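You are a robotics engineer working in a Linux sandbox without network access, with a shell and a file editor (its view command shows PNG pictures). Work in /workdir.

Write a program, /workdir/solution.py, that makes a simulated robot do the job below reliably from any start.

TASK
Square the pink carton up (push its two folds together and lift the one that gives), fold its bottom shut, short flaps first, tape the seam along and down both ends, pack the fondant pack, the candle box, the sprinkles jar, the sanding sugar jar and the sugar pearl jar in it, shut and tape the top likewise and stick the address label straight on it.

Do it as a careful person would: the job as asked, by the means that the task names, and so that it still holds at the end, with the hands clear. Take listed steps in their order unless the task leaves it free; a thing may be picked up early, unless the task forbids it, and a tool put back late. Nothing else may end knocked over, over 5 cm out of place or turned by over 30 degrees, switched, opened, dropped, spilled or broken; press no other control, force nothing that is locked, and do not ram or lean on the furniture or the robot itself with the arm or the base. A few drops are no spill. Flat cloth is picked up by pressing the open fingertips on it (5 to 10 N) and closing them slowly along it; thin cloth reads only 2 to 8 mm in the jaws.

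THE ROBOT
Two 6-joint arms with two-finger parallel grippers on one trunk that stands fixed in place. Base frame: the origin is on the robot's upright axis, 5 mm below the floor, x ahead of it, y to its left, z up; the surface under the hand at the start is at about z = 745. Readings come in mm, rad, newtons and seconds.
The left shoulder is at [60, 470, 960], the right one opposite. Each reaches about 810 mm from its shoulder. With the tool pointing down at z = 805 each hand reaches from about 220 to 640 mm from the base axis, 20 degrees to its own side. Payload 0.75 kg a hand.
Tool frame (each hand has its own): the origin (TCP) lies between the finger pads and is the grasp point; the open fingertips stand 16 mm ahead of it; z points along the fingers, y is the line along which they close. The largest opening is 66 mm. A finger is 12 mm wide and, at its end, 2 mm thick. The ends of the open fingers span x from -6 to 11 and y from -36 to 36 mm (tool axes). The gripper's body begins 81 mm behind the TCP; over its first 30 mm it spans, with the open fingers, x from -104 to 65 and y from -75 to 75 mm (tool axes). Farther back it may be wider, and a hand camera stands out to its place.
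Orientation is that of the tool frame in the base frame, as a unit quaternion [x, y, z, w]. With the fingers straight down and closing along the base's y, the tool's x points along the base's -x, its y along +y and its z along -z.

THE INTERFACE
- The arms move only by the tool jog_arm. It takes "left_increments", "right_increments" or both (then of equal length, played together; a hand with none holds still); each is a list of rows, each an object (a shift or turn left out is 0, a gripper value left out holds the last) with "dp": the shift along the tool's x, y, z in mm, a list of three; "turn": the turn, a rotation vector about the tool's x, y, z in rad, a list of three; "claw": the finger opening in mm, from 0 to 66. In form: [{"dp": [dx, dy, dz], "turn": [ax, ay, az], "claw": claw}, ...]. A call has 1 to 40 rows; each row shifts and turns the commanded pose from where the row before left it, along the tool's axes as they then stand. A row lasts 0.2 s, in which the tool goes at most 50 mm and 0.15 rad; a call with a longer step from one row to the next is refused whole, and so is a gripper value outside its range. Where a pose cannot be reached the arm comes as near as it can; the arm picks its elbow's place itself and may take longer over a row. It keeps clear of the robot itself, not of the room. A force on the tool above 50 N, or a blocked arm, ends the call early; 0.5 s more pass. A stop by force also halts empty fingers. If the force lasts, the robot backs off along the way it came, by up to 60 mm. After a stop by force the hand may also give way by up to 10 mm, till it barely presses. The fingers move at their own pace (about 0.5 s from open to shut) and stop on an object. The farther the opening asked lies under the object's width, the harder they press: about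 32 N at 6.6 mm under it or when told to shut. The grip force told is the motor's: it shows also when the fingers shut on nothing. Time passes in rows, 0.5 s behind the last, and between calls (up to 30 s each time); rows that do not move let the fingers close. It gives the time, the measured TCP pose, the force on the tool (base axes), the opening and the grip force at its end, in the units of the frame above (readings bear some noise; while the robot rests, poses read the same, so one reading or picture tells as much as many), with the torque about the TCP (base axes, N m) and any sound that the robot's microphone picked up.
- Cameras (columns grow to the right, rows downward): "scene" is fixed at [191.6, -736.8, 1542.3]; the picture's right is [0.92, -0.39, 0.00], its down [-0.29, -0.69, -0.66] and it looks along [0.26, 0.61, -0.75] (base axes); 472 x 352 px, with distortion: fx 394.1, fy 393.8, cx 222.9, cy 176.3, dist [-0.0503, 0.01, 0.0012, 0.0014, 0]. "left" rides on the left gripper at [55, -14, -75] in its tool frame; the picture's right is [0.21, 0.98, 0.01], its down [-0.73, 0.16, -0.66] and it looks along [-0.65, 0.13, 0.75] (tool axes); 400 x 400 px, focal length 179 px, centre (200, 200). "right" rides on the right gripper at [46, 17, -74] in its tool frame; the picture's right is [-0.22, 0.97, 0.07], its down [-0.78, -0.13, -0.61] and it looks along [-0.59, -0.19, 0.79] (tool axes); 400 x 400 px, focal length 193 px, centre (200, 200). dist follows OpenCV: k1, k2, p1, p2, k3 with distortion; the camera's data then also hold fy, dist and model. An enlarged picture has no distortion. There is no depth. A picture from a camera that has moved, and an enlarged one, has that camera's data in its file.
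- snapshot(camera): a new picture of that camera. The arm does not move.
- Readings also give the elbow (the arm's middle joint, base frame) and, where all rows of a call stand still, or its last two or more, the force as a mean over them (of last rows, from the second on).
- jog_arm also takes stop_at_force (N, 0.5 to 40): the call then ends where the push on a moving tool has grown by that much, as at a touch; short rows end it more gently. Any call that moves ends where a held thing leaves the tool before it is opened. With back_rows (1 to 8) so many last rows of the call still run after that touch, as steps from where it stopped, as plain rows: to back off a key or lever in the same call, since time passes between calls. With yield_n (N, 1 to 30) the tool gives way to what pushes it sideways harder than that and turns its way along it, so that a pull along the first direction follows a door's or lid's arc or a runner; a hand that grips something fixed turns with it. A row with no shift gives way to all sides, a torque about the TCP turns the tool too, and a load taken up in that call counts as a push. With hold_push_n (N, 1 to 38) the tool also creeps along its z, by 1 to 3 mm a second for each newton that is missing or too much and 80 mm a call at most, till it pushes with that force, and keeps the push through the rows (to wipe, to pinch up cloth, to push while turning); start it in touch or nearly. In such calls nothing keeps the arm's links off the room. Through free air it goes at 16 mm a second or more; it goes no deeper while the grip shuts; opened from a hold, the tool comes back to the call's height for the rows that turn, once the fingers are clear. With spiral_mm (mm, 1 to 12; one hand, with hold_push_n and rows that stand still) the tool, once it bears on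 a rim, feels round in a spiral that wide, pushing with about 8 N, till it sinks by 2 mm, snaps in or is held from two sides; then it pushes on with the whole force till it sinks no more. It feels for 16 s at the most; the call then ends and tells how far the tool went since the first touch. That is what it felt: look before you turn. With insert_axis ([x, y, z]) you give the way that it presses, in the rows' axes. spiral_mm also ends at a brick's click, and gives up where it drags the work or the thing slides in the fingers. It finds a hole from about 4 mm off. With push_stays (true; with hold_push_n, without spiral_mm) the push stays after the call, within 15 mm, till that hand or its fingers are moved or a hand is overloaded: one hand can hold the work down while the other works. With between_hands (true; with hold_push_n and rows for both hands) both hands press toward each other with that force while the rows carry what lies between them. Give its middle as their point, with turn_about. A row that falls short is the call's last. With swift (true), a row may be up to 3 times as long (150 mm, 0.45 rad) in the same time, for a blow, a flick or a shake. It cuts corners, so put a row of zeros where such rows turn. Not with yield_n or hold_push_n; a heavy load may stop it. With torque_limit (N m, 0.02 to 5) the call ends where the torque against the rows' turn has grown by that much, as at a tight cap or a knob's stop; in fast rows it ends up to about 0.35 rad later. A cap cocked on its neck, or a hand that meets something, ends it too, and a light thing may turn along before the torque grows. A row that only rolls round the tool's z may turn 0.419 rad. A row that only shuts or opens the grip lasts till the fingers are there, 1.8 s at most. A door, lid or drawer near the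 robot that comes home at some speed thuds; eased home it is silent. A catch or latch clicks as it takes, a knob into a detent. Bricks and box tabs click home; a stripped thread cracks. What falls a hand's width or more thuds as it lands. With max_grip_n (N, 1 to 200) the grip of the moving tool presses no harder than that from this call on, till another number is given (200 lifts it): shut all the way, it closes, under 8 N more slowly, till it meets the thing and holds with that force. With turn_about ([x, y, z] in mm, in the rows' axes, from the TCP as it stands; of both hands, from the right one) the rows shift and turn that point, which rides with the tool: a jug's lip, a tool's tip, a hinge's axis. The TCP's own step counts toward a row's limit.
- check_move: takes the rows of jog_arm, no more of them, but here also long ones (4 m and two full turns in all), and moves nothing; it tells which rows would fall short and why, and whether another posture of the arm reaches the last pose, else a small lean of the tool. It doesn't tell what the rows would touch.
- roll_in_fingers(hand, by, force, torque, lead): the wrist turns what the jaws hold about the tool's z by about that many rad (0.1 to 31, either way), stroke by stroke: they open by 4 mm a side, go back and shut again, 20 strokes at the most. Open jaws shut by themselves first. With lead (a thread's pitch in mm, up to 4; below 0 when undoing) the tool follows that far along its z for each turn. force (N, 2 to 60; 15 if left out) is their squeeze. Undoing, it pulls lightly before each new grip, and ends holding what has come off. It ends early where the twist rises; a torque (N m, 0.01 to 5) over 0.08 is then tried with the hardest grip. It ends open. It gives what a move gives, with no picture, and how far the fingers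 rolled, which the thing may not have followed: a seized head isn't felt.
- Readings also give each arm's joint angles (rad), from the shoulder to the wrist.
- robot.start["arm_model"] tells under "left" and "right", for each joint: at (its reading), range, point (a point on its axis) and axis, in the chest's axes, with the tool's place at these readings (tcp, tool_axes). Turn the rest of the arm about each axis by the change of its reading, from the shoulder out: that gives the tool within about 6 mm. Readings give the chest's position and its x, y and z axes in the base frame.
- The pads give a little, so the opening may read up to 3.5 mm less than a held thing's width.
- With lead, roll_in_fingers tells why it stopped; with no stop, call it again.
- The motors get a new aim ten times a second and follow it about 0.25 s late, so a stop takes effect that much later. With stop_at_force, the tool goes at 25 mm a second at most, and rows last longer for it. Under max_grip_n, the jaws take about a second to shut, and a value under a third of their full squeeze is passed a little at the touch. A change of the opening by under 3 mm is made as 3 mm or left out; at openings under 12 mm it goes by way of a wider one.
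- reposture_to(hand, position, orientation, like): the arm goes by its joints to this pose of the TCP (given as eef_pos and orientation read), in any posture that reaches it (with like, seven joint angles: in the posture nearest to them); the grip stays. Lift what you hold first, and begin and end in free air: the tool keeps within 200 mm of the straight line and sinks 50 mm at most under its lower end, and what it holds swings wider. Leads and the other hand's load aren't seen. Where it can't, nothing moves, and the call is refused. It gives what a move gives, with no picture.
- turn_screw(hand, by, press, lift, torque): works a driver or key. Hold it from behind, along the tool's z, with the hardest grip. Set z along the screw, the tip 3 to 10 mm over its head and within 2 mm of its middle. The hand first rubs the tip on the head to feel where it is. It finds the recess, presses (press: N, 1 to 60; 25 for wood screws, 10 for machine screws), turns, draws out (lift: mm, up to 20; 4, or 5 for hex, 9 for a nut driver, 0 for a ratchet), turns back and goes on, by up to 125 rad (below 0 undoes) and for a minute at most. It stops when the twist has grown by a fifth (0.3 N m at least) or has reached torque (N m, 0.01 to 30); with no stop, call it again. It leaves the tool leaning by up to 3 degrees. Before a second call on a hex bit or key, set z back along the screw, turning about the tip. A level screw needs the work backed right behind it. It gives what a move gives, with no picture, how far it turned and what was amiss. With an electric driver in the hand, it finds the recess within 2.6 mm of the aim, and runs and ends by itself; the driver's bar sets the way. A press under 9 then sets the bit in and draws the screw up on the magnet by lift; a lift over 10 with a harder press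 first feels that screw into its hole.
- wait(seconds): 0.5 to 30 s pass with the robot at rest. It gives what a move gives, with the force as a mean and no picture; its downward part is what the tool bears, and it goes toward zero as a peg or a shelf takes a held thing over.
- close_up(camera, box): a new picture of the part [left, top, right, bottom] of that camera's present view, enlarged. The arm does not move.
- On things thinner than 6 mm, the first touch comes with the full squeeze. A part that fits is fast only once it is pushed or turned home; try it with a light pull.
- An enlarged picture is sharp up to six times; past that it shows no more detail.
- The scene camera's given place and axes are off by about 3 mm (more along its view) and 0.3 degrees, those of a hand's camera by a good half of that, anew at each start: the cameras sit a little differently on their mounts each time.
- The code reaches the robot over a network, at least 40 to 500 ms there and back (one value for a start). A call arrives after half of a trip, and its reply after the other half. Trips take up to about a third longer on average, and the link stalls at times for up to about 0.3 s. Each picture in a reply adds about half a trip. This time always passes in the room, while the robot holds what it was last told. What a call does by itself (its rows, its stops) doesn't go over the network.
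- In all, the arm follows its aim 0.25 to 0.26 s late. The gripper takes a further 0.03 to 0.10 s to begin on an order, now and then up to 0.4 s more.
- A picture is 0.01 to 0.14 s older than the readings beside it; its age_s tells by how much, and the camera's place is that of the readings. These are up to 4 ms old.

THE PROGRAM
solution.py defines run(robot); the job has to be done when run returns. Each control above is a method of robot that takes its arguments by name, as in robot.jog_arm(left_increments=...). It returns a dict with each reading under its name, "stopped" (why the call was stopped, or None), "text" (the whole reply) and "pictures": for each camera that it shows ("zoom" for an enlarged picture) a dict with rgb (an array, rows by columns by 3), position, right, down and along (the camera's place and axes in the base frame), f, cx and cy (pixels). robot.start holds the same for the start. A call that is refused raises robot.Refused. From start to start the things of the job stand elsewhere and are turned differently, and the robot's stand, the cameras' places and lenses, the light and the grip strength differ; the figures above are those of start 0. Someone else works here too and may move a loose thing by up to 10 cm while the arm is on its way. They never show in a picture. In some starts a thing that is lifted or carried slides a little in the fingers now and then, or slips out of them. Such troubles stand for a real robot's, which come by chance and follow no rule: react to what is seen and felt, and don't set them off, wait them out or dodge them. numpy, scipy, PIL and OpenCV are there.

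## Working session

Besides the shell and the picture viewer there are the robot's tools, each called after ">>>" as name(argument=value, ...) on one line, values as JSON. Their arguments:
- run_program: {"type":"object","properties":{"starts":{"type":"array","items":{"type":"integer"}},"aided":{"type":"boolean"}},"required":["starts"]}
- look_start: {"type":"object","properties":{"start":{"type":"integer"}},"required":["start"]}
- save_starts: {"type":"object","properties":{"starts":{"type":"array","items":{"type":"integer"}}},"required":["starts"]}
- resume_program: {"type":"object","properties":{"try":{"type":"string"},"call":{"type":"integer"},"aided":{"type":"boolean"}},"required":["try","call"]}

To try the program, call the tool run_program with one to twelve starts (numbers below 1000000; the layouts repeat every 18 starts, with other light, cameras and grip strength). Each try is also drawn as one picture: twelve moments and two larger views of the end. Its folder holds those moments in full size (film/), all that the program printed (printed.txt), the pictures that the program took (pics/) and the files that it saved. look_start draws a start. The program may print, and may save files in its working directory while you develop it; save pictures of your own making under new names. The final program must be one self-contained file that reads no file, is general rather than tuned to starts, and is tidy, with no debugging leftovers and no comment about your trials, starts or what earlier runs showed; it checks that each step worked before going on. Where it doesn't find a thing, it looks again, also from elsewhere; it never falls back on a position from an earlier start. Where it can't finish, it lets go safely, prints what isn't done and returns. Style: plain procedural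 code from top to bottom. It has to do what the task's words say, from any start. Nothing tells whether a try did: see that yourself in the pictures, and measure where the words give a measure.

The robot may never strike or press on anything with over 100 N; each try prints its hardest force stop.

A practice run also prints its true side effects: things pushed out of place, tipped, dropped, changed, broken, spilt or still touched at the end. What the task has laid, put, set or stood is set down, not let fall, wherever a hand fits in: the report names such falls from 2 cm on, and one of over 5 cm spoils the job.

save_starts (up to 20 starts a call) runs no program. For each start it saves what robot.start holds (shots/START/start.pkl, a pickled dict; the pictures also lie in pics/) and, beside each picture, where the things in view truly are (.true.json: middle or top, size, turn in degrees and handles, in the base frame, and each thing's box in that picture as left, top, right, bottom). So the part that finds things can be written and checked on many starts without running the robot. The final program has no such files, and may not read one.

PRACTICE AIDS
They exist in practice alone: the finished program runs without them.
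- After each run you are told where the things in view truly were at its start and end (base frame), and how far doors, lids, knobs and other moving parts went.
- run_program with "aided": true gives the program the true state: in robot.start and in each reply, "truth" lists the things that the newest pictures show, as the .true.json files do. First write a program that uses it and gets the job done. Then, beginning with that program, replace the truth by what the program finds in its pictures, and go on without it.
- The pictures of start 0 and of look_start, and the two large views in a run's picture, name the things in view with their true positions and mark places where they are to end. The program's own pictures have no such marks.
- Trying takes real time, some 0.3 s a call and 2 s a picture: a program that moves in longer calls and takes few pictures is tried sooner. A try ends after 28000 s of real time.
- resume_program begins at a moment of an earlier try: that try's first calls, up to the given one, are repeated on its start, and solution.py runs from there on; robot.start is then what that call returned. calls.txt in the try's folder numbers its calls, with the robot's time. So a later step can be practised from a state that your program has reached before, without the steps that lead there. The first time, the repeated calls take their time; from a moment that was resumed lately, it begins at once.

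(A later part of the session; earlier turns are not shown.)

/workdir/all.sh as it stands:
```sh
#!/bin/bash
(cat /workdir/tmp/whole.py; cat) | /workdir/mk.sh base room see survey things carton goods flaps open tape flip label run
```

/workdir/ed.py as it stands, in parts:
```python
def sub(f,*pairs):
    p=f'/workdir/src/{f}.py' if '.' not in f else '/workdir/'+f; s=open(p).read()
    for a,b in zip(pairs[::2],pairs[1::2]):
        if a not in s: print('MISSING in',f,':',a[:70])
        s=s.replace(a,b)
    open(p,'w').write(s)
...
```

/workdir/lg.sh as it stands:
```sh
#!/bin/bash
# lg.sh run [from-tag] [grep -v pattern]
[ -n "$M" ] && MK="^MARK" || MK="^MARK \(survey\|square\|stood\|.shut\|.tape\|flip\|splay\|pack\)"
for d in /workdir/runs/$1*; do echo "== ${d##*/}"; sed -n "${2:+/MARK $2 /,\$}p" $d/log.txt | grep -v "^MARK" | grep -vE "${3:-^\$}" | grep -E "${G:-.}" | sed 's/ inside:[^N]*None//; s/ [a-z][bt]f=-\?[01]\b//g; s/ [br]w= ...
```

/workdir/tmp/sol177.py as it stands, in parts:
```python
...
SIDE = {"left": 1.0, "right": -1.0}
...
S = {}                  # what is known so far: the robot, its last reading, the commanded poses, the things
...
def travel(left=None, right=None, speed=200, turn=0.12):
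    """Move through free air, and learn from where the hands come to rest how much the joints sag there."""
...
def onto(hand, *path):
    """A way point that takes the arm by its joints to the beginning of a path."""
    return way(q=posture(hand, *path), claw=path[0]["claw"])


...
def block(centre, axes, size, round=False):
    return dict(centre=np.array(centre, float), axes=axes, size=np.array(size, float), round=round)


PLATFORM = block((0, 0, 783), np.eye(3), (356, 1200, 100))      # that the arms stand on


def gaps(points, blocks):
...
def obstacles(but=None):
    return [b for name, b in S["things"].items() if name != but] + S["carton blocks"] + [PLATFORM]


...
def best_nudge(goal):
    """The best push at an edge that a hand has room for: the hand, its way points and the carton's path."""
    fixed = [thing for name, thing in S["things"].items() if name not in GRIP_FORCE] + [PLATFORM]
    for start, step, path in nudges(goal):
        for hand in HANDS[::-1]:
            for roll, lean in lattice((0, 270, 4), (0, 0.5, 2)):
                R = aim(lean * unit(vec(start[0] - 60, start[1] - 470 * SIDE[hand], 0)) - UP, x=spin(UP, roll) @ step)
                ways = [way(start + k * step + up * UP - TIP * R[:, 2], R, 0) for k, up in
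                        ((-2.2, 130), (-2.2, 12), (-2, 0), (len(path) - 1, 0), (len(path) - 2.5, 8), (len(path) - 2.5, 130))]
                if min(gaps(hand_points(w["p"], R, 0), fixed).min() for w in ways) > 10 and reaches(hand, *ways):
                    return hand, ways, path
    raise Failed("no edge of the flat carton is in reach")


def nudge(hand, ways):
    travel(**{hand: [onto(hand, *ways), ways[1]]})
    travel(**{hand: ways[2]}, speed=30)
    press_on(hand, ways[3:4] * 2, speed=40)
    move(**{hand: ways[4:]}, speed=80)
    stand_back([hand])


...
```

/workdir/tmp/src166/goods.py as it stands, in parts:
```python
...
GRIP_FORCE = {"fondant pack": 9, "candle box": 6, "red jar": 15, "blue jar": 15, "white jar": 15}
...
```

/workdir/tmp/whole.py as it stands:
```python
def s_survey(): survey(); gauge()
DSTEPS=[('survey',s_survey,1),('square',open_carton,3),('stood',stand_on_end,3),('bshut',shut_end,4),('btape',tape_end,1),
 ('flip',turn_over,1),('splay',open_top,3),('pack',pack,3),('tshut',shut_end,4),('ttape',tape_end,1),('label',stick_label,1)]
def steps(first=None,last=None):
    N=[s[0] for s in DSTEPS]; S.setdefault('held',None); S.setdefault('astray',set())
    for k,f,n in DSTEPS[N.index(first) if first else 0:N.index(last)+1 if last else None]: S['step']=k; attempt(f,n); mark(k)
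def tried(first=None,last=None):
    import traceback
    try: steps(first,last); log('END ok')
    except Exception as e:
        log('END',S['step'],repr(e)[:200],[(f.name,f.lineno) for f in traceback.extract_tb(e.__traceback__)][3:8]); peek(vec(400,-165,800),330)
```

>>> run_program(starts=[167], aided=true)

```text
start 167: the program ran to its end; ended at 153 s after 260 calls; force stops 0; side effects: none; picture: runs/181_start167/film.png
truly, at the start (base frame, mm): fondant pack middle [351.0, 80.0, 756.0], turned 67.0 degrees; pink carton inside top [488.0, -233.0, 820.0], turned -129.0 degrees; candle box middle [327.0, -70.0, 753.0], turned -95.0 degrees; sprinkles jar middle [473.0, -67.0, 778.0], turned -144.0 degrees; sanding sugar jar middle [361.0, 177.0, 778.0], turned -167.0 degrees; sugar pearl jar middle [435.0, 39.0, 778.0], turned 125.0 degrees; address label middle [580.0, -49.0, 817.0], turned -101.0 degrees; label feeder middle [606.0, -54.0, 779.0], turned -101.0 degrees; pink carton left bottom flap middle [479.0, -180.0, 750.0], turned to 0.0 degrees (shut 90.0, open 0.0); pink carton front bottom flap middle [454.0, -205.0, 743.0], turned to 0.0 degrees (shut 90.0, open 0.0); pink carton back bottom flap middle [359.0, -322.0, 752.0], turned to 0.0 degrees (shut 90.0, open 0.0); pink carton right bottom flap middle [340.0, -352.0, 746.0], turned to -0.0 degrees (shut 90.0, open 0.0); pink carton back wall middle [428.0, -378.0, 752.0], turned to 178.0 degrees (shut 90.0, open 0.0); pink carton left wall middle [545.0, -234.0, 750.0], turned to 2.0 degrees (shut 90.0, open 0.0); pink carton right wall middle [406.0, -405.0, 746.0], turned to 2.0 degrees (shut 90.0, open 0.0); pink carton back top flap middle [498.0, -434.0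, 752.0], turned to 0.0 degrees (shut 90.0, open 0.0)
truly, at the end (base frame, mm): fondant pack middle [351.0, 80.0, 756.0], turned 67.0 degrees; pink carton inside top [488.0, -233.0, 820.0], turned -129.0 degrees; candle box middle [327.0, -70.0, 753.0], turned -95.0 degrees; sprinkles jar middle [473.0, -67.0, 778.0], turned -144.0 degrees; sanding sugar jar middle [361.0, 177.0, 778.0], turned -167.0 degrees; sugar pearl jar middle [435.0, 39.0, 778.0], turned 125.0 degrees; address label middle [580.0, -49.0, 817.0], turned -101.0 degrees; pink carton right wall middle [406.0, -405.0, 746.0], turned to 2.0 degrees (shut 90.0, open 0.0); pink carton right bottom flap middle [340.0, -352.0, 746.0], turned to -0.0 degrees (shut 90.0, open 0.0); pink carton back wall middle [428.0, -378.0, 752.0], turned to 178.0 degrees (shut 90.0, open 0.0); pink carton back bottom flap middle [359.0, -322.0, 752.0], turned to 0.0 degrees (shut 90.0, open 0.0); pink carton right top flap middle [472.0, -458.0, 746.0], turned to -0.0 degrees (shut 90.0, open 0.0); pink carton back top flap middle [498.0, -434.0, 752.0], turned to 0.0 degrees (shut 90.0, open 0.0); blue tape gun middle [469.0, -618.0, 771.0], turned -19.0 degrees; pink carton front bottom flap middle [454.0, -205.0, 743.0], turned to 0.0 degrees (shut 90.0, open 0.0); pink carton front top flap middle [592.0, -317.0, 743.0], turned to 0.0 degrees (shut 90.0, open 0.0)
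truly, parts that move: pink carton left bottom flap turns from 90 (shut) to 0 (open) degrees: 0 at the start, 0 to 0 on the way, 0 at the end; pink carton front bottom flap turns from 90 (shut) to 0 (open) degrees: 0 at the start, 0 to 0 on the way, 0 at the end; pink carton back bottom flap turns from 90 (shut) to 0 (open) degrees: 0 at the start, 0 to 0 on the way, 0 at the end; pink carton right bottom flap turns from 90 (shut) to 0 (open) degrees: -0 at the start, -0 to -0 on the way, -0 at the end; pink carton back wall turns from 90 (shut) to 0 (open) degrees: 178 at the start, 178 to 178 on the way, 178 at the end; pink carton left wall turns from 90 (shut) to 0 (open) degrees: 2 at the start, 2 to 2 on the way, 2 at the end; pink carton right wall turns from 90 (shut) to 0 (open) degrees: 2 at the start, 2 to 2 on the way, 2 at the end; pink carton back top flap turns from 90 (shut) to 0 (open) degrees: 0 at the start, 0 to 0 on the way, 0 at the end
```

```bash
cd /workdir && cp tmp/sol177.py solution.py; cat runs/181*/log.txt | cut -c1-330 | grep -v restate | tail -60
```

```text
left hand would fall short: row 8, 9, 10, 11 (row 8: the arm would meet the robot's body; short by 4.0 mm and 0.0 rad; no clear posture reaches the last pose from here; it does with the tool turned by [-0.367, 0.367, 0.0] rad about the base axes)
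left 0 100.0 190:8/4.0b 210:ok 230:ok 250:ok 270:ok 290:ok
left hand would fall short: row 8, 9, 10, 11 (row 8: the arm would meet the robot's body; short by 5.0 mm and 0.0 rad; no clear posture reaches the last pose from here; it does with the tool turned by [-0.367, 0.367, -0.017] rad about the base axes)
left 0 200.0 190:8/5.0b 210:ok 230:ok 250:ok 270:ok 290:ok
left 0 280.0 190:8/5.0b 210:ok 230:ok 250:ok 270:ok 290:ok
left 0 360.0 190:8/5.0b 210:10/18.0b 230:11/22.0b 250:ok 270:ok 290:ok
left 0 440.0 190:5/16.0b 210:7/18.0b 230:8/17.0b 250:9/16.0b 270:10/9.0b 290:ok
left 0 520.0 190:6/15.0b 210:7/16.0b 230:8/13.0b 250:9/22.0b 270:10/17.0b 290:ok
left 90 100.0 190:8/7.0b 210:11/6.0b 230:11/6.0b 250:11/6.0b 270:ok 290:ok
left 90 200.0 190:8/7.0b 210:11/6.0b 230:11/6.0b 250:11/6.0b 270:ok 290:ok
left 90 280.0 190:8/7.0b 210:11/6.0b 230:11/6.0b 250:11/6.0b 270:ok 290:ok
left 90 360.0 190:8/7.0b 210:11/6.0b 230:11/6.0b 250:11/6.0b 270:ok 290:ok
left 90 440.0 190:6/15.0b 210:7/5.0b 230:8/8.0b 250:11/6.0b 270:ok 290:ok
left 90 520.0 190:7/23.0b 210:7/10.0b 230:8/14.0b 250:11/6.0b 270:ok 290:ok
left 270 100.0 190:8/6.0b 210:11/6.0b 230:11/6.0b 250:11/6.0b 270:ok 290:ok
left 270 200.0 190:8/7.0b 210:11/7.0b 230:11/7.0b 250:11/6.0b 270:ok 290:ok
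left 270 280.0 190:8/6.0b 210:11/7.0b 230:11/7.0b 250:11/6.0b 270:ok 290:ok
left 270 360.0 190:8/6.0b 210:11/21.0b 230:11/6.0b 250:11/6.0b 270:ok 290:ok
left 270 440.0 190:6/16.0b 210:7/6.0b 230:8/9.0b 250:11/6.0b 270:ok 290:ok
left 270 520.0 190:7/17.0b 210:7/9.0b 230:8/14.0b 250:11/6.0b 270:ok 290:ok
right 0 -100.0 190:8/4.0b 210:ok 230:ok 250:ok 270:ok 290:ok
right 0 -200.0 190:8/4.0b 210:ok 230:ok 250:ok 270:ok 290:ok
right 0 -280.0 190:8/4.0b 210:ok 230:ok 250:ok 270:ok 290:ok
right 0 -360.0 190:8/4.0b 210:10/20.0b 230:10/8.0b 250:ok 270:ok 290:ok
right 0 -440.0 190:5/16.0b 210:7/18.0b 230:8/15.0b 250:9/17.0b 270:10/7.0b 290:ok
right 0 -520.0 190:6/12.0b 210:7/14.0b 230:8/12.0b 250:9/20.0b 270:10/14.0b 290:ok
right 90 -100.0 190:8/5.0b 210:11/6.0b 230:11/6.0b 250:11/6.0b 270:ok 290:ok
right 90 -200.0 190:8/6.0b 210:11/7.0b 230:11/7.0b 250:11/7.0b 270:ok 290:ok
right 90 -280.0 190:8/6.0b 210:11/7.0b 230:11/7.0b 250:11/7.0b 270:ok 290:ok
right 90 -360.0 190:8/6.0b 210:11/19.0b 230:11/7.0b 250:11/8.0b 270:ok 290:ok
right 90 -440.0 190:6/16.0b 210:7/6.0b 230:8/8.0b 250:11/6.0b 270:ok 290:ok
right 90 -520.0 190:7/19.0b 210:7/10.0b 230:8/14.0b 250:11/6.0b 270:ok 290:ok
right 270 -100.0 190:8/5.0b 210:11/6.0b 230:11/6.0b 250:11/6.0b 270:ok 290:ok
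right 270 -200.0 190:8/5.0b 210:11/7.0b 230:11/7.0b 250:11/6.0b 270:ok 290:ok
right 270 -280.0 190:8/5.0b 210:11/7.0b 230:11/7.0b 250:11/6.0b 270:ok 290:ok
right 270 -360.0 190:8/5.0b 210:11/7.0b 230:11/7.0b 250:11/6.0b 270:ok 290:ok
right 270 -440.0 190:6/15.0b 210:7/6.0b 230:8/8.0b 250:11/6.0b 270:ok 290:ok
right 270 -520.0 190:6/4.0b 210:7/11.0b 230:8/15.0b 250:11/6.0b 270:ok 290:ok
```

```bash
cd /workdir && cat ed.py && cat > tmp/e.py <<'E'
from ed import *
sub('room','''      # that the arms stand on
''','''      # that the arms stand on
BODY = [PLATFORM] + [block((60, 470 * side, 880), np.eye(3), (226, 226, 110), True) for side in SIDE.values()]
''','''S["carton blocks"] + [PLATFORM]''','''S["carton blocks"] + BODY''')
sub('open','''if name not in GRIP_FORCE] + [PLATFORM]
''','''if name not in GRIP_FORCE] + BODY + S.setdefault("barred", [])
''','''def nudge(hand, ways):
    travel(**{hand: [onto(hand, *ways), ways[1]]})
    travel(**{hand: ways[2]}, speed=30)
''','''def nudge(hand, ways):
    """Push the flat carton by an edge. A spot that the hand fails to get to stays barred."""
    S["barred"].append(block(ways[2]["p"], np.eye(3), (90, 90, 40), True))
    travel(**{hand: [onto(hand, *ways), ways[1]]})
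    travel(**{hand: ways[2]}, speed=30)
    S["barred"].pop()
''')
E
PYTHONPATH=. python3 tmp/e.py; grep -n "obstacles(" src/*.py | grep -v goods.py; cat src/flaps.py src/flip.py src/label.py
```

```text
def sub(f,*pairs):
    p=f'/workdir/src/{f}.py' if '.' not in f else '/workdir/'+f; s=open(p).read()
    for a,b in zip(pairs[::2],pairs[1::2]):
        if a not in s: print('MISSING in',f,':',a[:70])
        s=s.replace(a,b)
    open(p,'w').write(s)
def redo(f,name,text):
    import re
    p=f'/workdir/src/{f}.py'; s=open(p).read(); m=re.search(r'^def '+name+r'\(.*?(?=^\n\n\S|\Z)',s,re.S|re.M)
    open(p,'w').write(s[:m.start()]+text.strip('\n')+'\n'+s[m.end():] if text else s[:m.start()].rstrip('\n')+'\n'+s[m.end():])
src/flip.py:23:        if min(gaps(hand_points(w["p"], w["R"], 66), obstacles()).min() for w in ways["right"][:3]) > 6:
src/room.py:61:def obstacles(but=None):
src/things.py:136:    allowed &= gaps(grid, obstacles(name) if "jar" in name else S["carton blocks"]) > 5


# ---------------------------------------------------------------- the flaps

def flap_hinge(box, flap):
    """The way out of the carton at an upper flap, the way along its hinge, the hinge's middle and its length."""
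    C, a, m = box
    return {"near": (-a, m, C - 111.5 * a - 3.5 * UP, 146), "far": (a, m, C + 111.5 * a - 3.5 * UP, 146),
            "left": (m, a, C + 76.5 * m, 220), "right": (-m, a, C - 76.5 * m, 220)}[flap]


def on_flap(box, flap, angle, radius, R, along=0.0, face=1, press=0.0, claw=0, finger=0):
    """A way point with the fingertips on a flap that is folded in by `angle`, on its outer (1) or inner (-1) face.

    `along` is the place along the hinge, ahead or to the left; `finger` picks one fingertip of an open hand."""
    out, side, hinge, _ = flap_hinge(box, flap)
    s, c = np.sin(np.radians(angle)), np.cos(np.radians(angle))
    normal = face * (c * out + s * UP)
    tip = hinge + along * side + radius * (c * UP - s * out) + 3 * normal
    return way(tip - R @ vec(0, finger * (claw / 2 + 1), TIP), R, claw, -press * normal)


def raised(point, by):
    return dict(point, p=point["p"] + (by * UP if np.isscalar(by) else by), push=None)


def pushing(point, push):
    return dict(point, push=np.r_[push, 0, 0, 0])


def slant(direction, pitch):
    return unit(direction) * np.cos(np.radians(pitch)) - UP * np.sin(np.radians(pitch))


def hooked(direction):
    """Tool axes that slant down in that direction with one finger above the other, so that its pad faces downward."""
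    return aim(slant(direction, 48), x=np.cross(UP, direction))


def set_carton(within=9, aside=0):
    """Draw the standing carton by its right flap to the work place, or so far to the right of it."""
    goal = S["work"] - (0, aside, 0)
    for attempt in range(6):
        box = C, a, m = see_carton()
        shift_by, turn_by = (goal - C) * (1, 1, 0), wrap(S["yaw"] - bearing(a))
        if max(np.linalg.norm(shift_by), 2.6 * abs(turn_by)) < within + 1.5 * attempt:
            return box
        fold, swing = min(S["standing"][7], 0), []
        p = C - 76.5 * m + 55 * spin(a, -fold) @ UP
        for t in np.linspace(0, 1, 6):
            Q = spin(UP, turn_by * t)
            swing.append(way(C + shift_by * t + Q @ (p - C), Q @ spin(a, -fold) @ aim((0.3 * (Q @ a)[0] + fold / 80) * a - UP, x=-a)))
        before, after = [raised(point, -65 * point["R"][:, 2]) for point in (swing[0], swing[-1])]
        travel(right=onto("right", dict(before, claw=60), *swing))
        move(right=[swing[0], way(claw=0), way()] + swing + [way(), way(claw=40), way(), after], speed=80, turn=0.08)
        stand_back(["right"])
        S["standing"][:3] = *goal[:2], S["yaw"]
    raise Failed("the carton could not be set in its place")


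def splay(flap, most):
    """Bend an upper flap so many degrees outward with one hand, while the other one holds the carton by a short flap."""
    box = _, a, m = carton_box()
    hand, other = HANDS if flap in ("left", "near") else HANDS[::-1]
    held = "far" if flap == "near" else "near"
    out, _, _, length = flap_hinge(box, flap)
    R = {"left": aim(0.4 * a - m - UP, x=-UP), "right": aim(0.6 * m - UP, x=-UP)}
    arc = [on_flap(box, flap, angle, radius, R[hand], -50 * (flap in HANDS), -1, press) for angle, radius, press in
           ((25, 70, 0), (10, 55, 0), (-0.3 * most, 48, 2), (-0.6 * most, 48, 3),
            (-0.8 * most, 48, 4), (-most, 48, 5), (-0.5 * most, 52, 0))]
    angle = S["standing"][4 + FLAPS.index(held)]
    if angle > -15:
        grip = on_flap(box, held, angle, 48, aim(-0.8 * SIDE[other] * m - UP, x=-SIDE[other] * m), 15 * SIDE[other], 0, 0, 40)
        off = raised(grip, -70 * grip["R"][:, 2])
    else:
        grip, off = on_flap(box, held, angle, 14, R[other], face=-1), on_flap(box, held, 15, 70, R[other])
    travel(**{hand: [onto(hand, raised(arc[0], 45), *arc), arc[0]], other: [onto(other, raised(off, 30), grip), off]})
    move(**{other: [grip, way(claw=0), way()]}, speed=80)
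    move(**{hand: arc[1:-1], other: [pushing(way(), -press * out * length / 220) for press in (3.5, 3.5, 2.5, 1.5)]}, speed=70)
    rep(); peek(carton_box()[0], 240)
    move(**{hand: [arc[-1], raised(arc[-1], 70)], other: [way(), way(claw=off["claw"]), off, raised(off, 30)]}, speed=100)
    S["folds"][FLAPS.index(flap)] = -0.5 * most
    stand_back()


def open_top():
    """Bend all four upper flaps outward till they stay clear of the gripper."""
    for _ in range(10):
        set_carton()
        upright = [flap for flap in ("left", "right", "near", "far") if S["standing"][4 + FLAPS.index(flap)] > -30]
        if not upright:
            return
        splay(upright[0], 100 if upright[0] in HANDS else 85)
    raise Failed("the top flaps do not stay open")


def erect():
    """Set the carton in its place, and stand the long flaps up: they may lean a little outward, but not inward."""
    for beyond in (10, 12, 16, 20, 25, 30, 35, None):
        box = _, _, m = set_carton(9 if S["height"] > 150 else 14)
        folds = S["standing"][[5, 7]]
        inward, outward = (folds > 2) & (S["height"] < 150), folds < (-13, -24)
        if beyond is None or not (inward | outward).any():
            return box
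        if inward.any():
            splay(HANDS[folds.argmax()], 14 + beyond)
            continue
        arcs = {hand: [on_flap(box, hand, angle, radius, aim(-SIDE[hand] * m - 0.45 * UP, x=-UP), press=press, claw=50)
                       for angle, radius, press in ((-75, 100, 0), (-55, 55, 1), (-25, 55, 3), (farthest, 55, 4), (-40, 60, 0))]
                for hand, farthest in zip(HANDS, np.where(outward, beyond, 8))}
        travel(**{hand: [onto(hand, raised(arc[0], 90), *arc), arc[0]] for hand, arc in arcs.items()})
        move(**{hand: arc[1:] + [raised(arc[-1], 130)] for hand, arc in arcs.items()}, speed=70)
        S["folds"][[1, 3]] = -12
        stand_back()


def fold_far_flap():
    """Hold the carton by its near flap, draw the far one in, and take that end's edge between the right fingers."""
    box = _, a, m = S["box"] = erect()
    start, R = min(S["standing"][4], S["standing"][6], 0) - 5, aim(-0.8 * m - UP, x=-m)
    gather = ((start - 20, 65 - start / 2, 0), (start, 58, 0.5), (0, 55, 1))
    hold = [on_flap(box, "near", angle, radius, R, 15, 1, press, 50, 1) for angle, radius, press in gather]
    hold.append(on_flap(box, "near", 3, 55, R, 15))
    pull = [on_flap(box, "far", angle, radius, aim(np.interp(angle, (-40, 75), (0.5, 0)) * m - UP, x=m), -8, 1, press, 50, 1)
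            for angle, radius, press in gather + ((25, 58, 2), (50, 58, 3), (80, 54, 4), (110, 50, 4))]
    travel(left=[onto("left", raised(hold[0], 50), *hold), hold[0]], right=[onto("right", raised(pull[0], 50), *pull), pull[0]])
    move(left=hold[1:] + [way()] * 3, right=pull[1:3], speed=60)
    move(left=[pushing(hold[-1], press * a) for press in (2, 2.5, 1.5, 0)], right=pull[3:], speed=60)
    tips(); peek(carton_box()[0], 240)
    if sum(SIDE[hand] * (aimed(hand)[0] - pose(hand)[0]) @ a for hand in HANDS) > 25:
        raise Failed("the far flap does not fold in")
    move(right=[raised(pull[-1], 80), astride(12, 66, 56), astride(14, 0, 56)], speed=80)
    if S["height"] > 150:
        move(right=[astride(16, -30, 60, 4), astride(8, -30, 19, 4)] + [astride(8, -30, 19, 4)] * 10, speed=60)
        tips(); peek(carton_box()[0], 240)
        move(right=[astride(16, -26, 48), astride(20, -16, 48, 1)], speed=40)      # nearly level, the flap keeps the carton square
    else:
        move(right=[astride(16, -20, 60, 12), astride(20, -20, 48, 12)], speed=60)
    tips(); peek(carton_box()[0], 240); mark('far')
    travel(left=[way(claw=40), way(), way(hold[-1]["p"] - 60 * R[:, 2])])


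def astride(inside, height, claw, press=0):
    """A way point with one of the right fingers outside the far wall and the other over the far flap."""
    C, a, m = S["box"]
    return way(C + (111.5 - inside) * a + (height + TIP - 3.5) * UP, aim(-UP, x=m), claw, -press * UP)


def fork(angle, radius, along, ahead, down, roll=0, claw=66):
    """A way point with one of the left fingers on the near flap and the other one outside the left flap."""
    C, a, _ = S["box"]
    line = slant(a, np.interp(C[0] + S["height"], (450, 490), (34, 24)))      # steeper where the arms' platform is near
    R = spin(line, roll) @ aim(line, x=-UP)
    return pushing(on_flap(S["box"], "near", angle, radius, R, along, claw=claw, finger=-1), ahead * a - down * UP)


def rolled_fork():
    """Way points that fold the left flap halfway with the outer finger, so that it keeps the far flap down."""
    return [fork(95, 47, along, 0, 10, roll, claw)
            for along, roll, claw in ((22, 0, 66), (30, 15, 66), (30, 50, 66), (30, 75, 56), (30, 85, 50))]


def fold_near_flap():
    """Push the near flap in. The far one cannot be creased far in over the goods, so there it is held down."""
    aside = np.clip(38 - S["standing"][5], 30, 54)
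    push = [fork(*step) for step in ((-25, 65, aside, 0, 0), (0, 62, aside, 2, 0), (25, 62, aside - 3, 3.5, 1),
                                     (50, 62, aside / 2 + 11, 3.5, 2), (75, 56, 25, 2, 4), (94, 48, 23, 1, 12))]
    travel(left=[onto("left", raised(push[0], 60), *push), push[0]])
    move(left=push[1:], speed=60)
    if S["height"] < 150:
        press_on("left", rolled_fork(), speed=40)
        move(left=pushing(way(), -10 * UP))
    else:
        move(left=fork(94, 48, 15, 1, 14), speed=40)
    tips(); peek(S["box"][0], 240); mark('fork')
    move(right=[astride(16, -20, 60), astride(16, 10, 60), astride(16, 90, 60)], speed=80)


def fold_right_flap():
    """Fold the right flap over the short ones, and draw the left hand out as it comes down.

    The upper finger ends on the flap and the lower one at the wall, where it keeps the carton from sliding."""
    box = _, a, m = S["box"]
    arc = [on_flap(box, "right", angle, radius, hooked(m), -62, 1, press, 66, 1) for angle, radius, press in
           ((-35, 62, 0), (0, 53, 2), (25, 48, 4), (50, 42, 5), (65, 39, 6), (75, 39, 8), (90, 42, 12))]
    travel(right=[onto("right", raised(arc[0], 70), *arc), arc[0]])
    if S["height"] < 150:
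        move(right=arc[1:-2], speed=60)
        rep(); peek(carton_box()[0], 240); mark('right')
        move(left=rolled_fork()[::-1], speed=40)
    else:       # the empty carton slides easily
        move(right=arc[1:-2], left=[pushing(way(), -back * m - 14 * UP) for back in (2, 3.5, 4, 3)], speed=60)
    rep(); peek(carton_box()[0], 240)
    p = aimed("left")[0]
    move(left=[way(p + 3 * UP - 15 * a, claw=66), way(p - 50 * a + 10 * UP), way(p - 75 * a + 28 * UP)], right=arc[-2:], speed=60)
    travel(left=way(aimed("left")[0] + 60 * UP + 40 * m))
    S["folds"] = vec(90, 0, 90, 90)
    mark('out')


def fold_left_flap():
    box = _, a, _ = locate_carton()
    if S["standing"][[4, 6]].min() < 55:
        raise Failed("the short flaps did not stay under the long ones")
    start = S["standing"][5]
    fold = [on_flap(box, "left", angle, 58, hooked(spin(UP, -40) @ a), -80, 1, press) for angle, press in
            zip(np.r_[start - 35, np.linspace(start, 90, 5)], (0, 1, 3, 4, 5, 8))]
    travel(left=[onto("left", raised(fold[0], 70), *fold), fold[0]])
    move(left=fold[1:], speed=60)
    rep('crease')


def hold_seam(beyond):
    """Set the left finger so far beyond the seam that its pad holds both long flaps; the right hand holds them meanwhile."""
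    S["folds"] = vec(90, 90, 90, 50)
    box = _, a, _ = see_carton()
    both = [on_flap(box, "right", angle, 46, aim(-UP, x=-a), 10, 1, press, 66, -1)
            for angle, press in ((15, 0), (45, 2), (70, 5), (90, 14))]
    travel(right=[onto("right", raised(both[0], 70), *both), both[0]])
    move(right=both[1:], speed=60)
    S["folds"][:] = 90
    box = _, a, _ = locate_carton()
    hold = on_flap(box, "left", 90, 76.5 + beyond, hooked(spin(UP, -40) @ a), -88, 1, 12, 66, 1)
    travel(left=[way(), way(aimed("left")[0] + 35 * UP - 5 * a), raised(hold, 60 * UP - 14 * a), raised(hold, 20 * UP - 10 * a)], speed=80)
    travel(left=raised(hold, 10), speed=40)
    move(left=[raised(hold, 0), hold, hold], speed=40)
    rep('hold'); peek(carton_box()[0], 240)
    travel(right=[way(), raised(both[-1], 100)])


def shut_end():
    """Fold the upper flaps, the short ones first, and leave the left hand on the left one."""
    fold_far_flap()
    fold_near_flap()
    fold_right_flap()
    fold_left_flap()
    travel(right=[way()] + [way(aimed("right")[0] + up * UP - back * S["box"][2]) for up, back in ((30, 30), (90, 120))])


def hold_shut():
    """Get both long flaps under the left finger."""
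    beyond = 7
    for _ in range(4):
        hold_seam(beyond)
        see_carton()
        left, right = S["standing"][[5, 7]]
        if min(left, right) > 70:
            return stand_back(["right"])
        beyond += 4 * np.sign(left - right)
        lift_left_hand()
        S["folds"] = vec(90, 50, 90, 50)
        fold_left_flap()
    raise Failed("the long flaps could not be held shut")


def lift_left_hand():
    p, (_, a, m) = aimed("left")[0], carton_box()
    travel(left=[way(), way(p + 25 * UP - 25 * a), way(p + 110 * UP - 40 * a + 60 * m)])


def turn_over():
    """Clamp the carton between the fingertips of both hands, lift it, turn it end over end and set it down."""
    C, seam, _ = see_carton()
    choose_work_place(103)

    def clamp(hand, turned, height, tilt, gap=0, press=10):
        place, yaw = (C, bearing(seam)) if tilt > 0 else (S["work"], S["yaw"])
        a, m = heading(yaw), heading(yaw + 90)
        inward = -SIDE[hand] * m
        if hand == "left":
            R = spin(m, turned - 20) @ aim(slant(inward, 45 * tilt), x=-a) @ spin(UP, turned / 15)
        else:
            R = spin(m, turned - 36) @ aim(inward, x=UP) @ spin(vec(0, 1, 0), -pitch * tilt)
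        middle = vec(*place[:2], S["table"] + height)
        return way(middle - (78 + gap) * inward - TIP * R[:, 2], R, 0 if hand == "left" else 66, press * inward)

    steps = [(0, 106, 1, 40, 0), (0, 106, 1, 0, 0), (0, 106, 1), *[(turned, 200, 0) for turned in range(0, 181, 30)],
             (180, 110, -1), (180, 66, -1)]
    for pitch in (13, 19, 25, 31):
        ways = {hand: [clamp(hand, *step) for step in steps] for hand in HANDS}
        if min(gaps(hand_points(w["p"], w["R"], 66), obstacles()).min() for w in ways["right"][:3]) > 6:
            break
    travel(**{hand: [onto(hand, clamp(hand, 0, 190, 1, 70, 0), *ways[hand]), ways[hand][0]] for hand in HANDS})
    for stage in (slice(1, 4), slice(4, 10), slice(10, 12)):        # up, over and down
        move(**{hand: ways[hand][stage] for hand in HANDS}, speed=80, turn=0.1); rep(); peek(C, 280)
    move(**{hand: [clamp(hand, 180, 70, -1, 0, 0), clamp(hand, 180, 90, -1, 40, 0), raised(clamp(hand, 165, 90, -1, 50, 0), 120)]
            for hand in HANDS})
    stand_back()
    S.update(height=103, standing=np.r_[S["work"][:2], S["yaw"]], folds=np.zeros(4))
    see_carton()
    if S["standing"][4:].max() > 45:
        raise Failed("the carton's open end is not up")


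# ---------------------------------------------------------------- the label

def feeder_is_bare():
    view, feeder = snap("left"), S["things"]["label"]
    top = feeder["centre"] + lattice((-20, 35, 8), (-30, 30, 8), (37, 0, 1)) @ feeder["axes"].T
    log('feeder', np.nansum(sample(coloured(view, "white"), project(view, top[None]))))
    return np.nansum(sample(coloured(view, "white"), project(view, top[None]))) < 0.4 * len(top)


def take_label():
    """Pinch the label's free end and draw it off the feeder. Gives how far it is turned in the fingers."""
    def ways_at(skew, pitch):
        x, y, yaw = S["seen"]["label"][:3]
        e, R = heading(yaw), aim(slant(heading(yaw - skew), pitch), x=heading(yaw - skew + 90))
        p = vec(x, y, S["table"] + 74.5) - 42 * e - TIP * R[:, 2]
        return [way(p - back * e + up * UP, R, claw) for back, up, claw in
                ((40, 70, 60), (40, 0, 30), (0, 0, 30), (0, 0, 0), (0, 0, 0), (30, 5, 0), (100, 35, 0), (100, 140, 0))]

    def merit(angles):
        ways = ways_at(*angles)
        room = min(gaps(hand_points(w["p"], w["R"], 30), carton_blocks(S["box"], {}) + [PLATFORM]).min() for w in ways)
        return 1000 * reaches("left", *ways) + 5 * min(room, 12) - abs(angles[0]) - 2 * angles[1]

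    for _ in range(5):
        before, (skew, pitch) = S["seen"]["label"], max(lattice((0, 40, 5), (20, 30, 3)), key=merit)
        log('label', skew, pitch)
        travel(left=onto("left", *ways_at(skew, pitch)))
        if look_for("label", "left") and np.abs(S["seen"]["label"] - before).max() < 12:
            ways = ways_at(skew, pitch)
            travel(left=ways[1])
            move(left=ways[2:], speed=45, max_grip_n=200)
            if feeder_is_bare():
                return skew
    raise Failed("the label could not be taken")


def stick_label():
    C, a, m = S["box"] = see_carton()
    skew = take_label()
    R = spin(UP, -skew) @ aim(slant(a, 25), x=m)
    for aside in (0, 10, 18, 25):
        middle = C + aside * m + 3 * UP
        lay = [way(middle + s * a + h * UP - TIP * R[:, 2], R) for s, h in ((-22, 85), (-22, 63), (-26, 48), (-37, 23), (-42, 6))]
        if reaches("left", *lay, most=597):
            break
    log('label', skew, aside)

    def dab(s, R, claw, press):
        point = way(middle + s * a - TIP * R[:, 2], R, claw, -press * UP)
        return [raised(point, 16), raised(point, 0), point, point, raised(point, 0), raised(point, 16)]

    travel(left=[onto("left", *lay), lay[1]])
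    move(left=lay[2:], speed=40); peek(C, 150)
    tack = dab(35, aim(0.3 * m - UP, x=m), 0, 8)
    travel(right=[onto("right", raised(tack[0], 50), *tack), tack[0]])
    move(right=tack[1:4], speed=40)
    move(left=[way(claw=10), way(), raised(lay[-1], 7 * UP - 34 * a)], speed=40); peek(C, 150)
    move(right=tack[4:] + [raised(tack[-1], 20)], left=[way(), way(), raised(lay[-1], 90 * UP - 34 * a + 150 * m)])
    dabs = [point for s in (45, 22, 0, -22, -45) for point in dab(s, aim(-UP, x=-a), 44, 10)]
    travel(right=onto("right", raised(dabs[0], 10), *dabs))
    move(right=dabs + [raised(dabs[-1], 80)], speed=50)
    stand_back(); peek(C, 150)
    check_label()
    stand_back()


def check_label():
    C, a, m = see_carton()
    view = enlarged(snap("right"), C, 140)
    top = C + lattice((-108, 108, 217), (-74, 74, 149), (1, 0, 1)).reshape(149, 217, 3) @ np.array([a, m, UP])
    white = ~swollen(~(sample(closed(likeness(view, S["pink"]["right"] - PINK, (0.15, 0.22)) > 0.5), project(view, top)) > 0.5), 1)
    patches = cv2.findContours(closed(white), cv2.RETR_EXTERNAL, cv2.CHAIN_APPROX_SIMPLE)[0]
    _, size, turn = cv2.minAreaRect(max(patches, key=cv2.contourArea)) if patches else (0, (0, 0), 0)
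    log('label at', np.round(size), wrap(turn, 90))
    if min(size) < 60 or abs(wrap(turn, 90)) > 6:
        raise Failed("the label does not sit straight on the carton")
```

```bash
cd /workdir && python3 strip.py tmp/sol_next.py && echo "def run(robot): dev_begin(robot); tried()" | ./all.sh && echo built; cat sum.sh
```

```text
unused globals set()
S keys used once ['gun home']
2282 lines; longest 139 ; over 140: 0
built
G="END|EXC|RETRY|stopped|thud|tape \[.*0\.|label at|reach|refused" W=250 /workdir/lg.sh $1
```

>>> run_program(starts=[167,185,203,171,172,173,174,175,176,177,178,179])

```text
start 167: the program ran to its end; ended at 76 s after 45 calls; force stops 0; side effects: none; picture: runs/182_start167/film.png
truly, at the start (base frame, mm): fondant pack middle [351.0, 80.0, 756.0], turned 67.0 degrees; pink carton inside top [488.0, -233.0, 820.0], turned -129.0 degrees; candle box middle [327.0, -70.0, 753.0], turned -95.0 degrees; sprinkles jar middle [473.0, -67.0, 778.0], turned -144.0 degrees; sanding sugar jar middle [361.0, 177.0, 778.0], turned -167.0 degrees; sugar pearl jar middle [435.0, 39.0, 778.0], turned 125.0 degrees; address label middle [580.0, -49.0, 817.0], turned -101.0 degrees; label feeder middle [606.0, -54.0, 779.0], turned -101.0 degrees; pink carton left bottom flap middle [479.0, -180.0, 750.0], turned to 0.0 degrees (shut 90.0, open 0.0); pink carton front bottom flap middle [454.0, -205.0, 743.0], turned to 0.0 degrees (shut 90.0, open 0.0); pink carton back bottom flap middle [359.0, -322.0, 752.0], turned to 0.0 degrees (shut 90.0, open 0.0); pink carton right bottom flap middle [340.0, -352.0, 746.0], turned to -0.0 degrees (shut 90.0, open 0.0); pink carton back wall middle [428.0, -378.0, 752.0], turned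 to 178.0 degrees (shut 90.0, open 0.0); pink carton left wall middle [545.0, -234.0, 750.0], turned to 2.0 degrees (shut 90.0, open 0.0); pink carton right wall middle [406.0, -405.0, 746.0], turned to 2.0 degrees (shut 90.0, open 0.0); pink carton back top flap middle [498.0, -434.0, 752.0], turned to 0.0 degrees (shut 90.0, open 0.0)
truly, at the end (base frame, mm): fondant pack middle [351.0, 80.0, 756.0], turned 67.0 degrees; pink carton inside top [488.0, -233.0, 820.0], turned -129.0 degrees; candle box middle [327.0, -70.0, 753.0], turned -95.0 degrees; sprinkles jar middle [473.0, -67.0, 778.0], turned -144.0 degrees; sanding sugar jar middle [361.0, 177.0, 778.0], turned -167.0 degrees; sugar pearl jar middle [435.0, 39.0, 778.0], turned 125.0 degrees; address label middle [580.0, -49.0, 817.0], turned -101.0 degrees; pink carton right bottom flap middle [340.0, -352.0, 746.0], turned to -0.0 degrees (shut 90.0, open 0.0); pink carton back bottom flap middle [359.0, -322.0, 752.0], turned to 0.0 degrees (shut 90.0, open 0.0); pink carton right wall middle [406.0, -405.0, 746.0], turned to 2.0 degrees (shut 90.0, open 0.0); pink carton back wall middle [428.0, -378.0, 752.0], turned to 178.0 degrees (shut 90.0, open 0.0); pink carton right top flap middle [472.0, -458.0, 746.0], turned to -0.0 degrees (shut 90.0, open 0.0); pink carton back top flap middle [498.0, -434.0, 752.0], turned to 0.0 degrees (shut 90.0, open 0.0); pink carton front bottom flap middle [454.0, -205.0, 743.0], turned to 0.0 degrees (shut 90.0, open 0.0); pink carton left bottom flap middle [479.0, -180.0, 750.0], turned to 0.0 degrees (shut 90.0, open 0.0); label feeder middle [606.0, -54.0, 779.0], turned -101.0 degrees
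truly, parts that move: pink carton left bottom flap turns from 90 (shut) to 0 (open) degrees: 0 at the start, 0 to 0 on the way, 0 at the end; pink carton front bottom flap turns from 90 (shut) to 0 (open) degrees: 0 at the start, 0 to 0 on the way, 0 at the end; pink carton back bottom flap turns from 90 (shut) to 0 (open) degrees: 0 at the start, 0 to 0 on the way, 0 at the end; pink carton right bottom flap turns from 90 (shut) to 0 (open) degrees: -0 at the start, -0 to -0 on the way, -0 at the end; pink carton back wall turns from 90 (shut) to 0 (open) degrees: 178 at the start, 178 to 178 on the way, 178 at the end; pink carton left wall turns from 90 (shut) to 0 (open) degrees: 2 at the start, 2 to 2 on the way, 2 at the end; pink carton right wall turns from 90 (shut) to 0 (open) degrees: 2 at the start, 2 to 2 on the way, 2 at the end; pink carton back top flap turns from 90 (shut) to 0 (open) degrees: 0 at the start, 0 to 0 on the way, 0 at the end

start 185: the program ran to its end; ended at 90 s after 45 calls; force stops 0; side effects: none; picture: runs/182_start185/film.png
truly, at the start (base frame, mm): fondant pack middle [351.0, 80.0, 756.0], turned 67.0 degrees; pink carton inside top [488.0, -233.0, 820.0], turned -129.0 degrees; candle box middle [327.0, -70.0, 753.0], turned -95.0 degrees; sprinkles jar middle [473.0, -67.0, 778.0], turned -144.0 degrees; sanding sugar jar middle [361.0, 177.0, 778.0], turned -167.0 degrees; sugar pearl jar middle [435.0, 39.0, 778.0], turned 125.0 degrees; address label middle [580.0, -49.0, 817.0], turned -101.0 degrees; pink carton back bottom flap middle [359.0, -322.0, 752.0], turned to 0.0 degrees (shut 90.0, open 0.0); pink carton right bottom flap middle [340.0, -352.0, 746.0], turned to -0.0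 degrees (shut 90.0, open 0.0); pink carton front bottom flap middle [454.0, -205.0, 743.0], turned to 0.0 degrees (shut 90.0, open 0.0); pink carton left bottom flap middle [479.0, -180.0, 750.0], turned to 0.0 degrees (shut 90.0, open 0.0); pink carton back wall middle [428.0, -378.0, 752.0], turned to 178.0 degrees (shut 90.0, open 0.0); pink carton right wall middle [406.0, -405.0, 746.0], turned to 2.0 degrees (shut 90.0, open 0.0); pink carton left wall middle [545.0, -234.0, 750.0], turned to 2.0 degrees (shut 90.0, open 0.0); label feeder middle [606.0, -54.0, 779.0], turned -101.0 degrees; pink carton back top flap middle [498.0, -434.0, 752.0], turned to 0.0 degrees (shut 90.0, open 0.0)
truly, at the end (base frame, mm): fondant pack middle [351.0, 80.0, 756.0], turned 67.0 degrees; pink carton inside top [488.0, -233.0, 820.0], turned -129.0 degrees; candle box middle [327.0, -70.0, 753.0], turned -95.0 degrees; sprinkles jar middle [473.0, -67.0, 778.0], turned -144.0 degrees; sanding sugar jar middle [361.0, 177.0, 778.0], turned -167.0 degrees; sugar pearl jar middle [435.0, 39.0, 778.0], turned 125.0 degrees; address label middle [580.0, -49.0, 817.0], turned -101.0 degrees; pink carton right bottom flap middle [340.0, -352.0, 746.0], turned to -0.0 degrees (shut 90.0, open 0.0); pink carton back bottom flap middle [359.0, -322.0, 752.0], turned to 0.0 degrees (shut 90.0, open 0.0); pink carton right wall middle [406.0, -405.0, 746.0], turned to 2.0 degrees (shut 90.0, open 0.0); pink carton back wall middle [428.0, -378.0, 752.0], turned to 178.0 degrees (shut 90.0, open 0.0); pink carton right top flap middle [472.0, -458.0, 746.0], turned to -0.0 degrees (shut 90.0, open 0.0); pink carton back top flap middle [498.0, -434.0, 752.0], turned to 0.0 degrees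 (shut 90.0, open 0.0); pink carton front bottom flap middle [454.0, -205.0, 743.0], turned to 0.0 degrees (shut 90.0, open 0.0); pink carton left bottom flap middle [479.0, -180.0, 750.0], turned to 0.0 degrees (shut 90.0, open 0.0); label feeder middle [606.0, -54.0, 779.0], turned -101.0 degrees
truly, parts that move: pink carton back bottom flap turns from 90 (shut) to 0 (open) degrees: 0 at the start, 0 to 0 on the way, 0 at the end; pink carton right bottom flap turns from 90 (shut) to 0 (open) degrees: -0 at the start, -0 to -0 on the way, -0 at the end; pink carton front bottom flap turns from 90 (shut) to 0 (open) degrees: 0 at the start, 0 to 0 on the way, 0 at the end; pink carton left bottom flap turns from 90 (shut) to 0 (open) degrees: 0 at the start, 0 to 0 on the way, 0 at the end; pink carton back wall turns from 90 (shut) to 0 (open) degrees: 178 at the start, 178 to 178 on the way, 178 at the end; pink carton right wall turns from 90 (shut) to 0 (open) degrees: 2 at the start, 2 to 2 on the way, 2 at the end; pink carton left wall turns from 90 (shut) to 0 (open) degrees: 2 at the start, 2 to 2 on the way, 2 at the end; pink carton back top flap turns from 90 (shut) to 0 (open) degrees: 0 at the start, 0 to 0 on the way, 0 at the end

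start 203: the program ran to its end; ended at 76 s after 45 calls; force stops 0; side effects: none; picture: runs/182_start203/film.png
truly, at the start (base frame, mm): fondant pack middle [351.0, 80.0, 756.0], turned 67.0 degrees; pink carton inside top [488.0, -233.0, 820.0], turned -129.0 degrees; candle box middle [327.0, -70.0, 753.0], turned -95.0 degrees; sprinkles jar middle [473.0, -67.0, 778.0], turned -144.0 degrees; sanding sugar jar middle [361.0, 177.0, 778.0], turned -167.0 degrees; sugar pearl jar middle [435.0, 39.0, 778.0], turned 125.0 degrees; address label middle [580.0, -49.0, 817.0], turned -101.0 degrees; pink carton back wall middle [428.0, -378.0, 752.0], turned to 178.0 degrees (shut 90.0, open 0.0); pink carton back bottom flap middle [359.0, -322.0, 752.0], turned to 0.0 degrees (shut 90.0, open 0.0); pink carton right wall middle [406.0, -405.0, 746.0], turned to 2.0 degrees (shut 90.0, open 0.0); pink carton back top flap middle [498.0, -434.0, 752.0], turned to 0.0 degrees (shut 90.0, open 0.0); pink carton right bottom flap middle [340.0, -352.0, 746.0], turned to -0.0 degrees (shut 90.0, open 0.0); pink carton right top flap middle [472.0, -458.0, 746.0], turned to -0.0 degrees (shut 90.0, open 0.0); pink carton left wall middle [545.0, -234.0, 750.0], turned to 2.0 degrees (shut 90.0, open 0.0); pink carton front bottom flap middle [454.0, -205.0, 743.0], turned to 0.0 degrees (shut 90.0, open 0.0); pink carton front top flap middle [592.0, -317.0, 743.0], turned to 0.0 degrees (shut 90.0, open 0.0)
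truly, at the end (base frame, mm): fondant pack middle [351.0, 80.0, 756.0], turned 67.0 degrees; pink carton inside top [488.0, -233.0, 820.0], turned -129.0 degrees; candle box middle [327.0, -70.0, 753.0], turned -95.0 degrees; sprinkles jar middle [473.0, -67.0, 778.0], turned -144.0 degrees; sanding sugar jar middle [361.0, 177.0, 778.0], turned -167.0 degrees; sugar pearl jar middle [435.0, 39.0, 778.0], turned 125.0 degrees; address label middle [580.0, -49.0, 817.0], turned -101.0 degrees; pink carton right bottom flap middle [340.0, -352.0, 746.0], turned to -0.0 degrees (shut 90.0, open 0.0); pink carton back bottom flap middle [359.0, -322.0, 752.0], turned to 0.0 degrees (shut 90.0, open 0.0); pink carton right wall middle [406.0, -405.0, 746.0], turned to 2.0 degrees (shut 90.0, open 0.0); pink carton back wall middle [428.0, -378.0, 752.0], turned to 178.0 degrees (shut 90.0, open 0.0); pink carton right top flap middle [472.0, -458.0, 746.0], turned to -0.0 degrees (shut 90.0, open 0.0); pink carton back top flap middle [498.0, -434.0, 752.0], turned to 0.0 degrees (shut 90.0, open 0.0); pink carton front bottom flap middle [454.0, -205.0, 743.0], turned to 0.0 degrees (shut 90.0, open 0.0); pink carton left bottom flap middle [479.0, -180.0, 750.0], turned to 0.0 degrees (shut 90.0, open 0.0); label feeder middle [606.0, -54.0, 779.0], turned -101.0 degrees
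truly, parts that move: pink carton back wall turns from 90 (shut) to 0 (open) degrees: 178 at the start, 178 to 178 on the way, 178 at the end; pink carton back bottom flap turns from 90 (shut) to 0 (open) degrees: 0 at the start, 0 to 0 on the way, 0 at the end; pink carton right wall turns from 90 (shut) to 0 (open) degrees: 2 at the start, 2 to 2 on the way, 2 at the end; pink carton back top flap turns from 90 (shut) to 0 (open) degrees: 0 at the start, 0 to 0 on the way, 0 at the end; pink carton right bottom flap turns from 90 (shut) to 0 (open) degrees: -0 at the start, -0 to -0 on the way, -0 at the end; pink carton right top flap turns from 90 (shut) to 0 (open) degrees: -0 at the start, -0 to -0 on the way, -0 at the end; pink carton left wall turns from 90 (shut) to 0 (open) degrees: 2 at the start, 2 to 2 on the way, 2 at the end; pink carton front bottom flap turns from 90 (shut) to 0 (open) degrees: 0 at the start, 0 to 0 on the way, 0 at the end

start 171: the program ran to its end; ended at 80 s after 46 calls; force stops 0; side effects: none; picture: runs/182_start171/film.png
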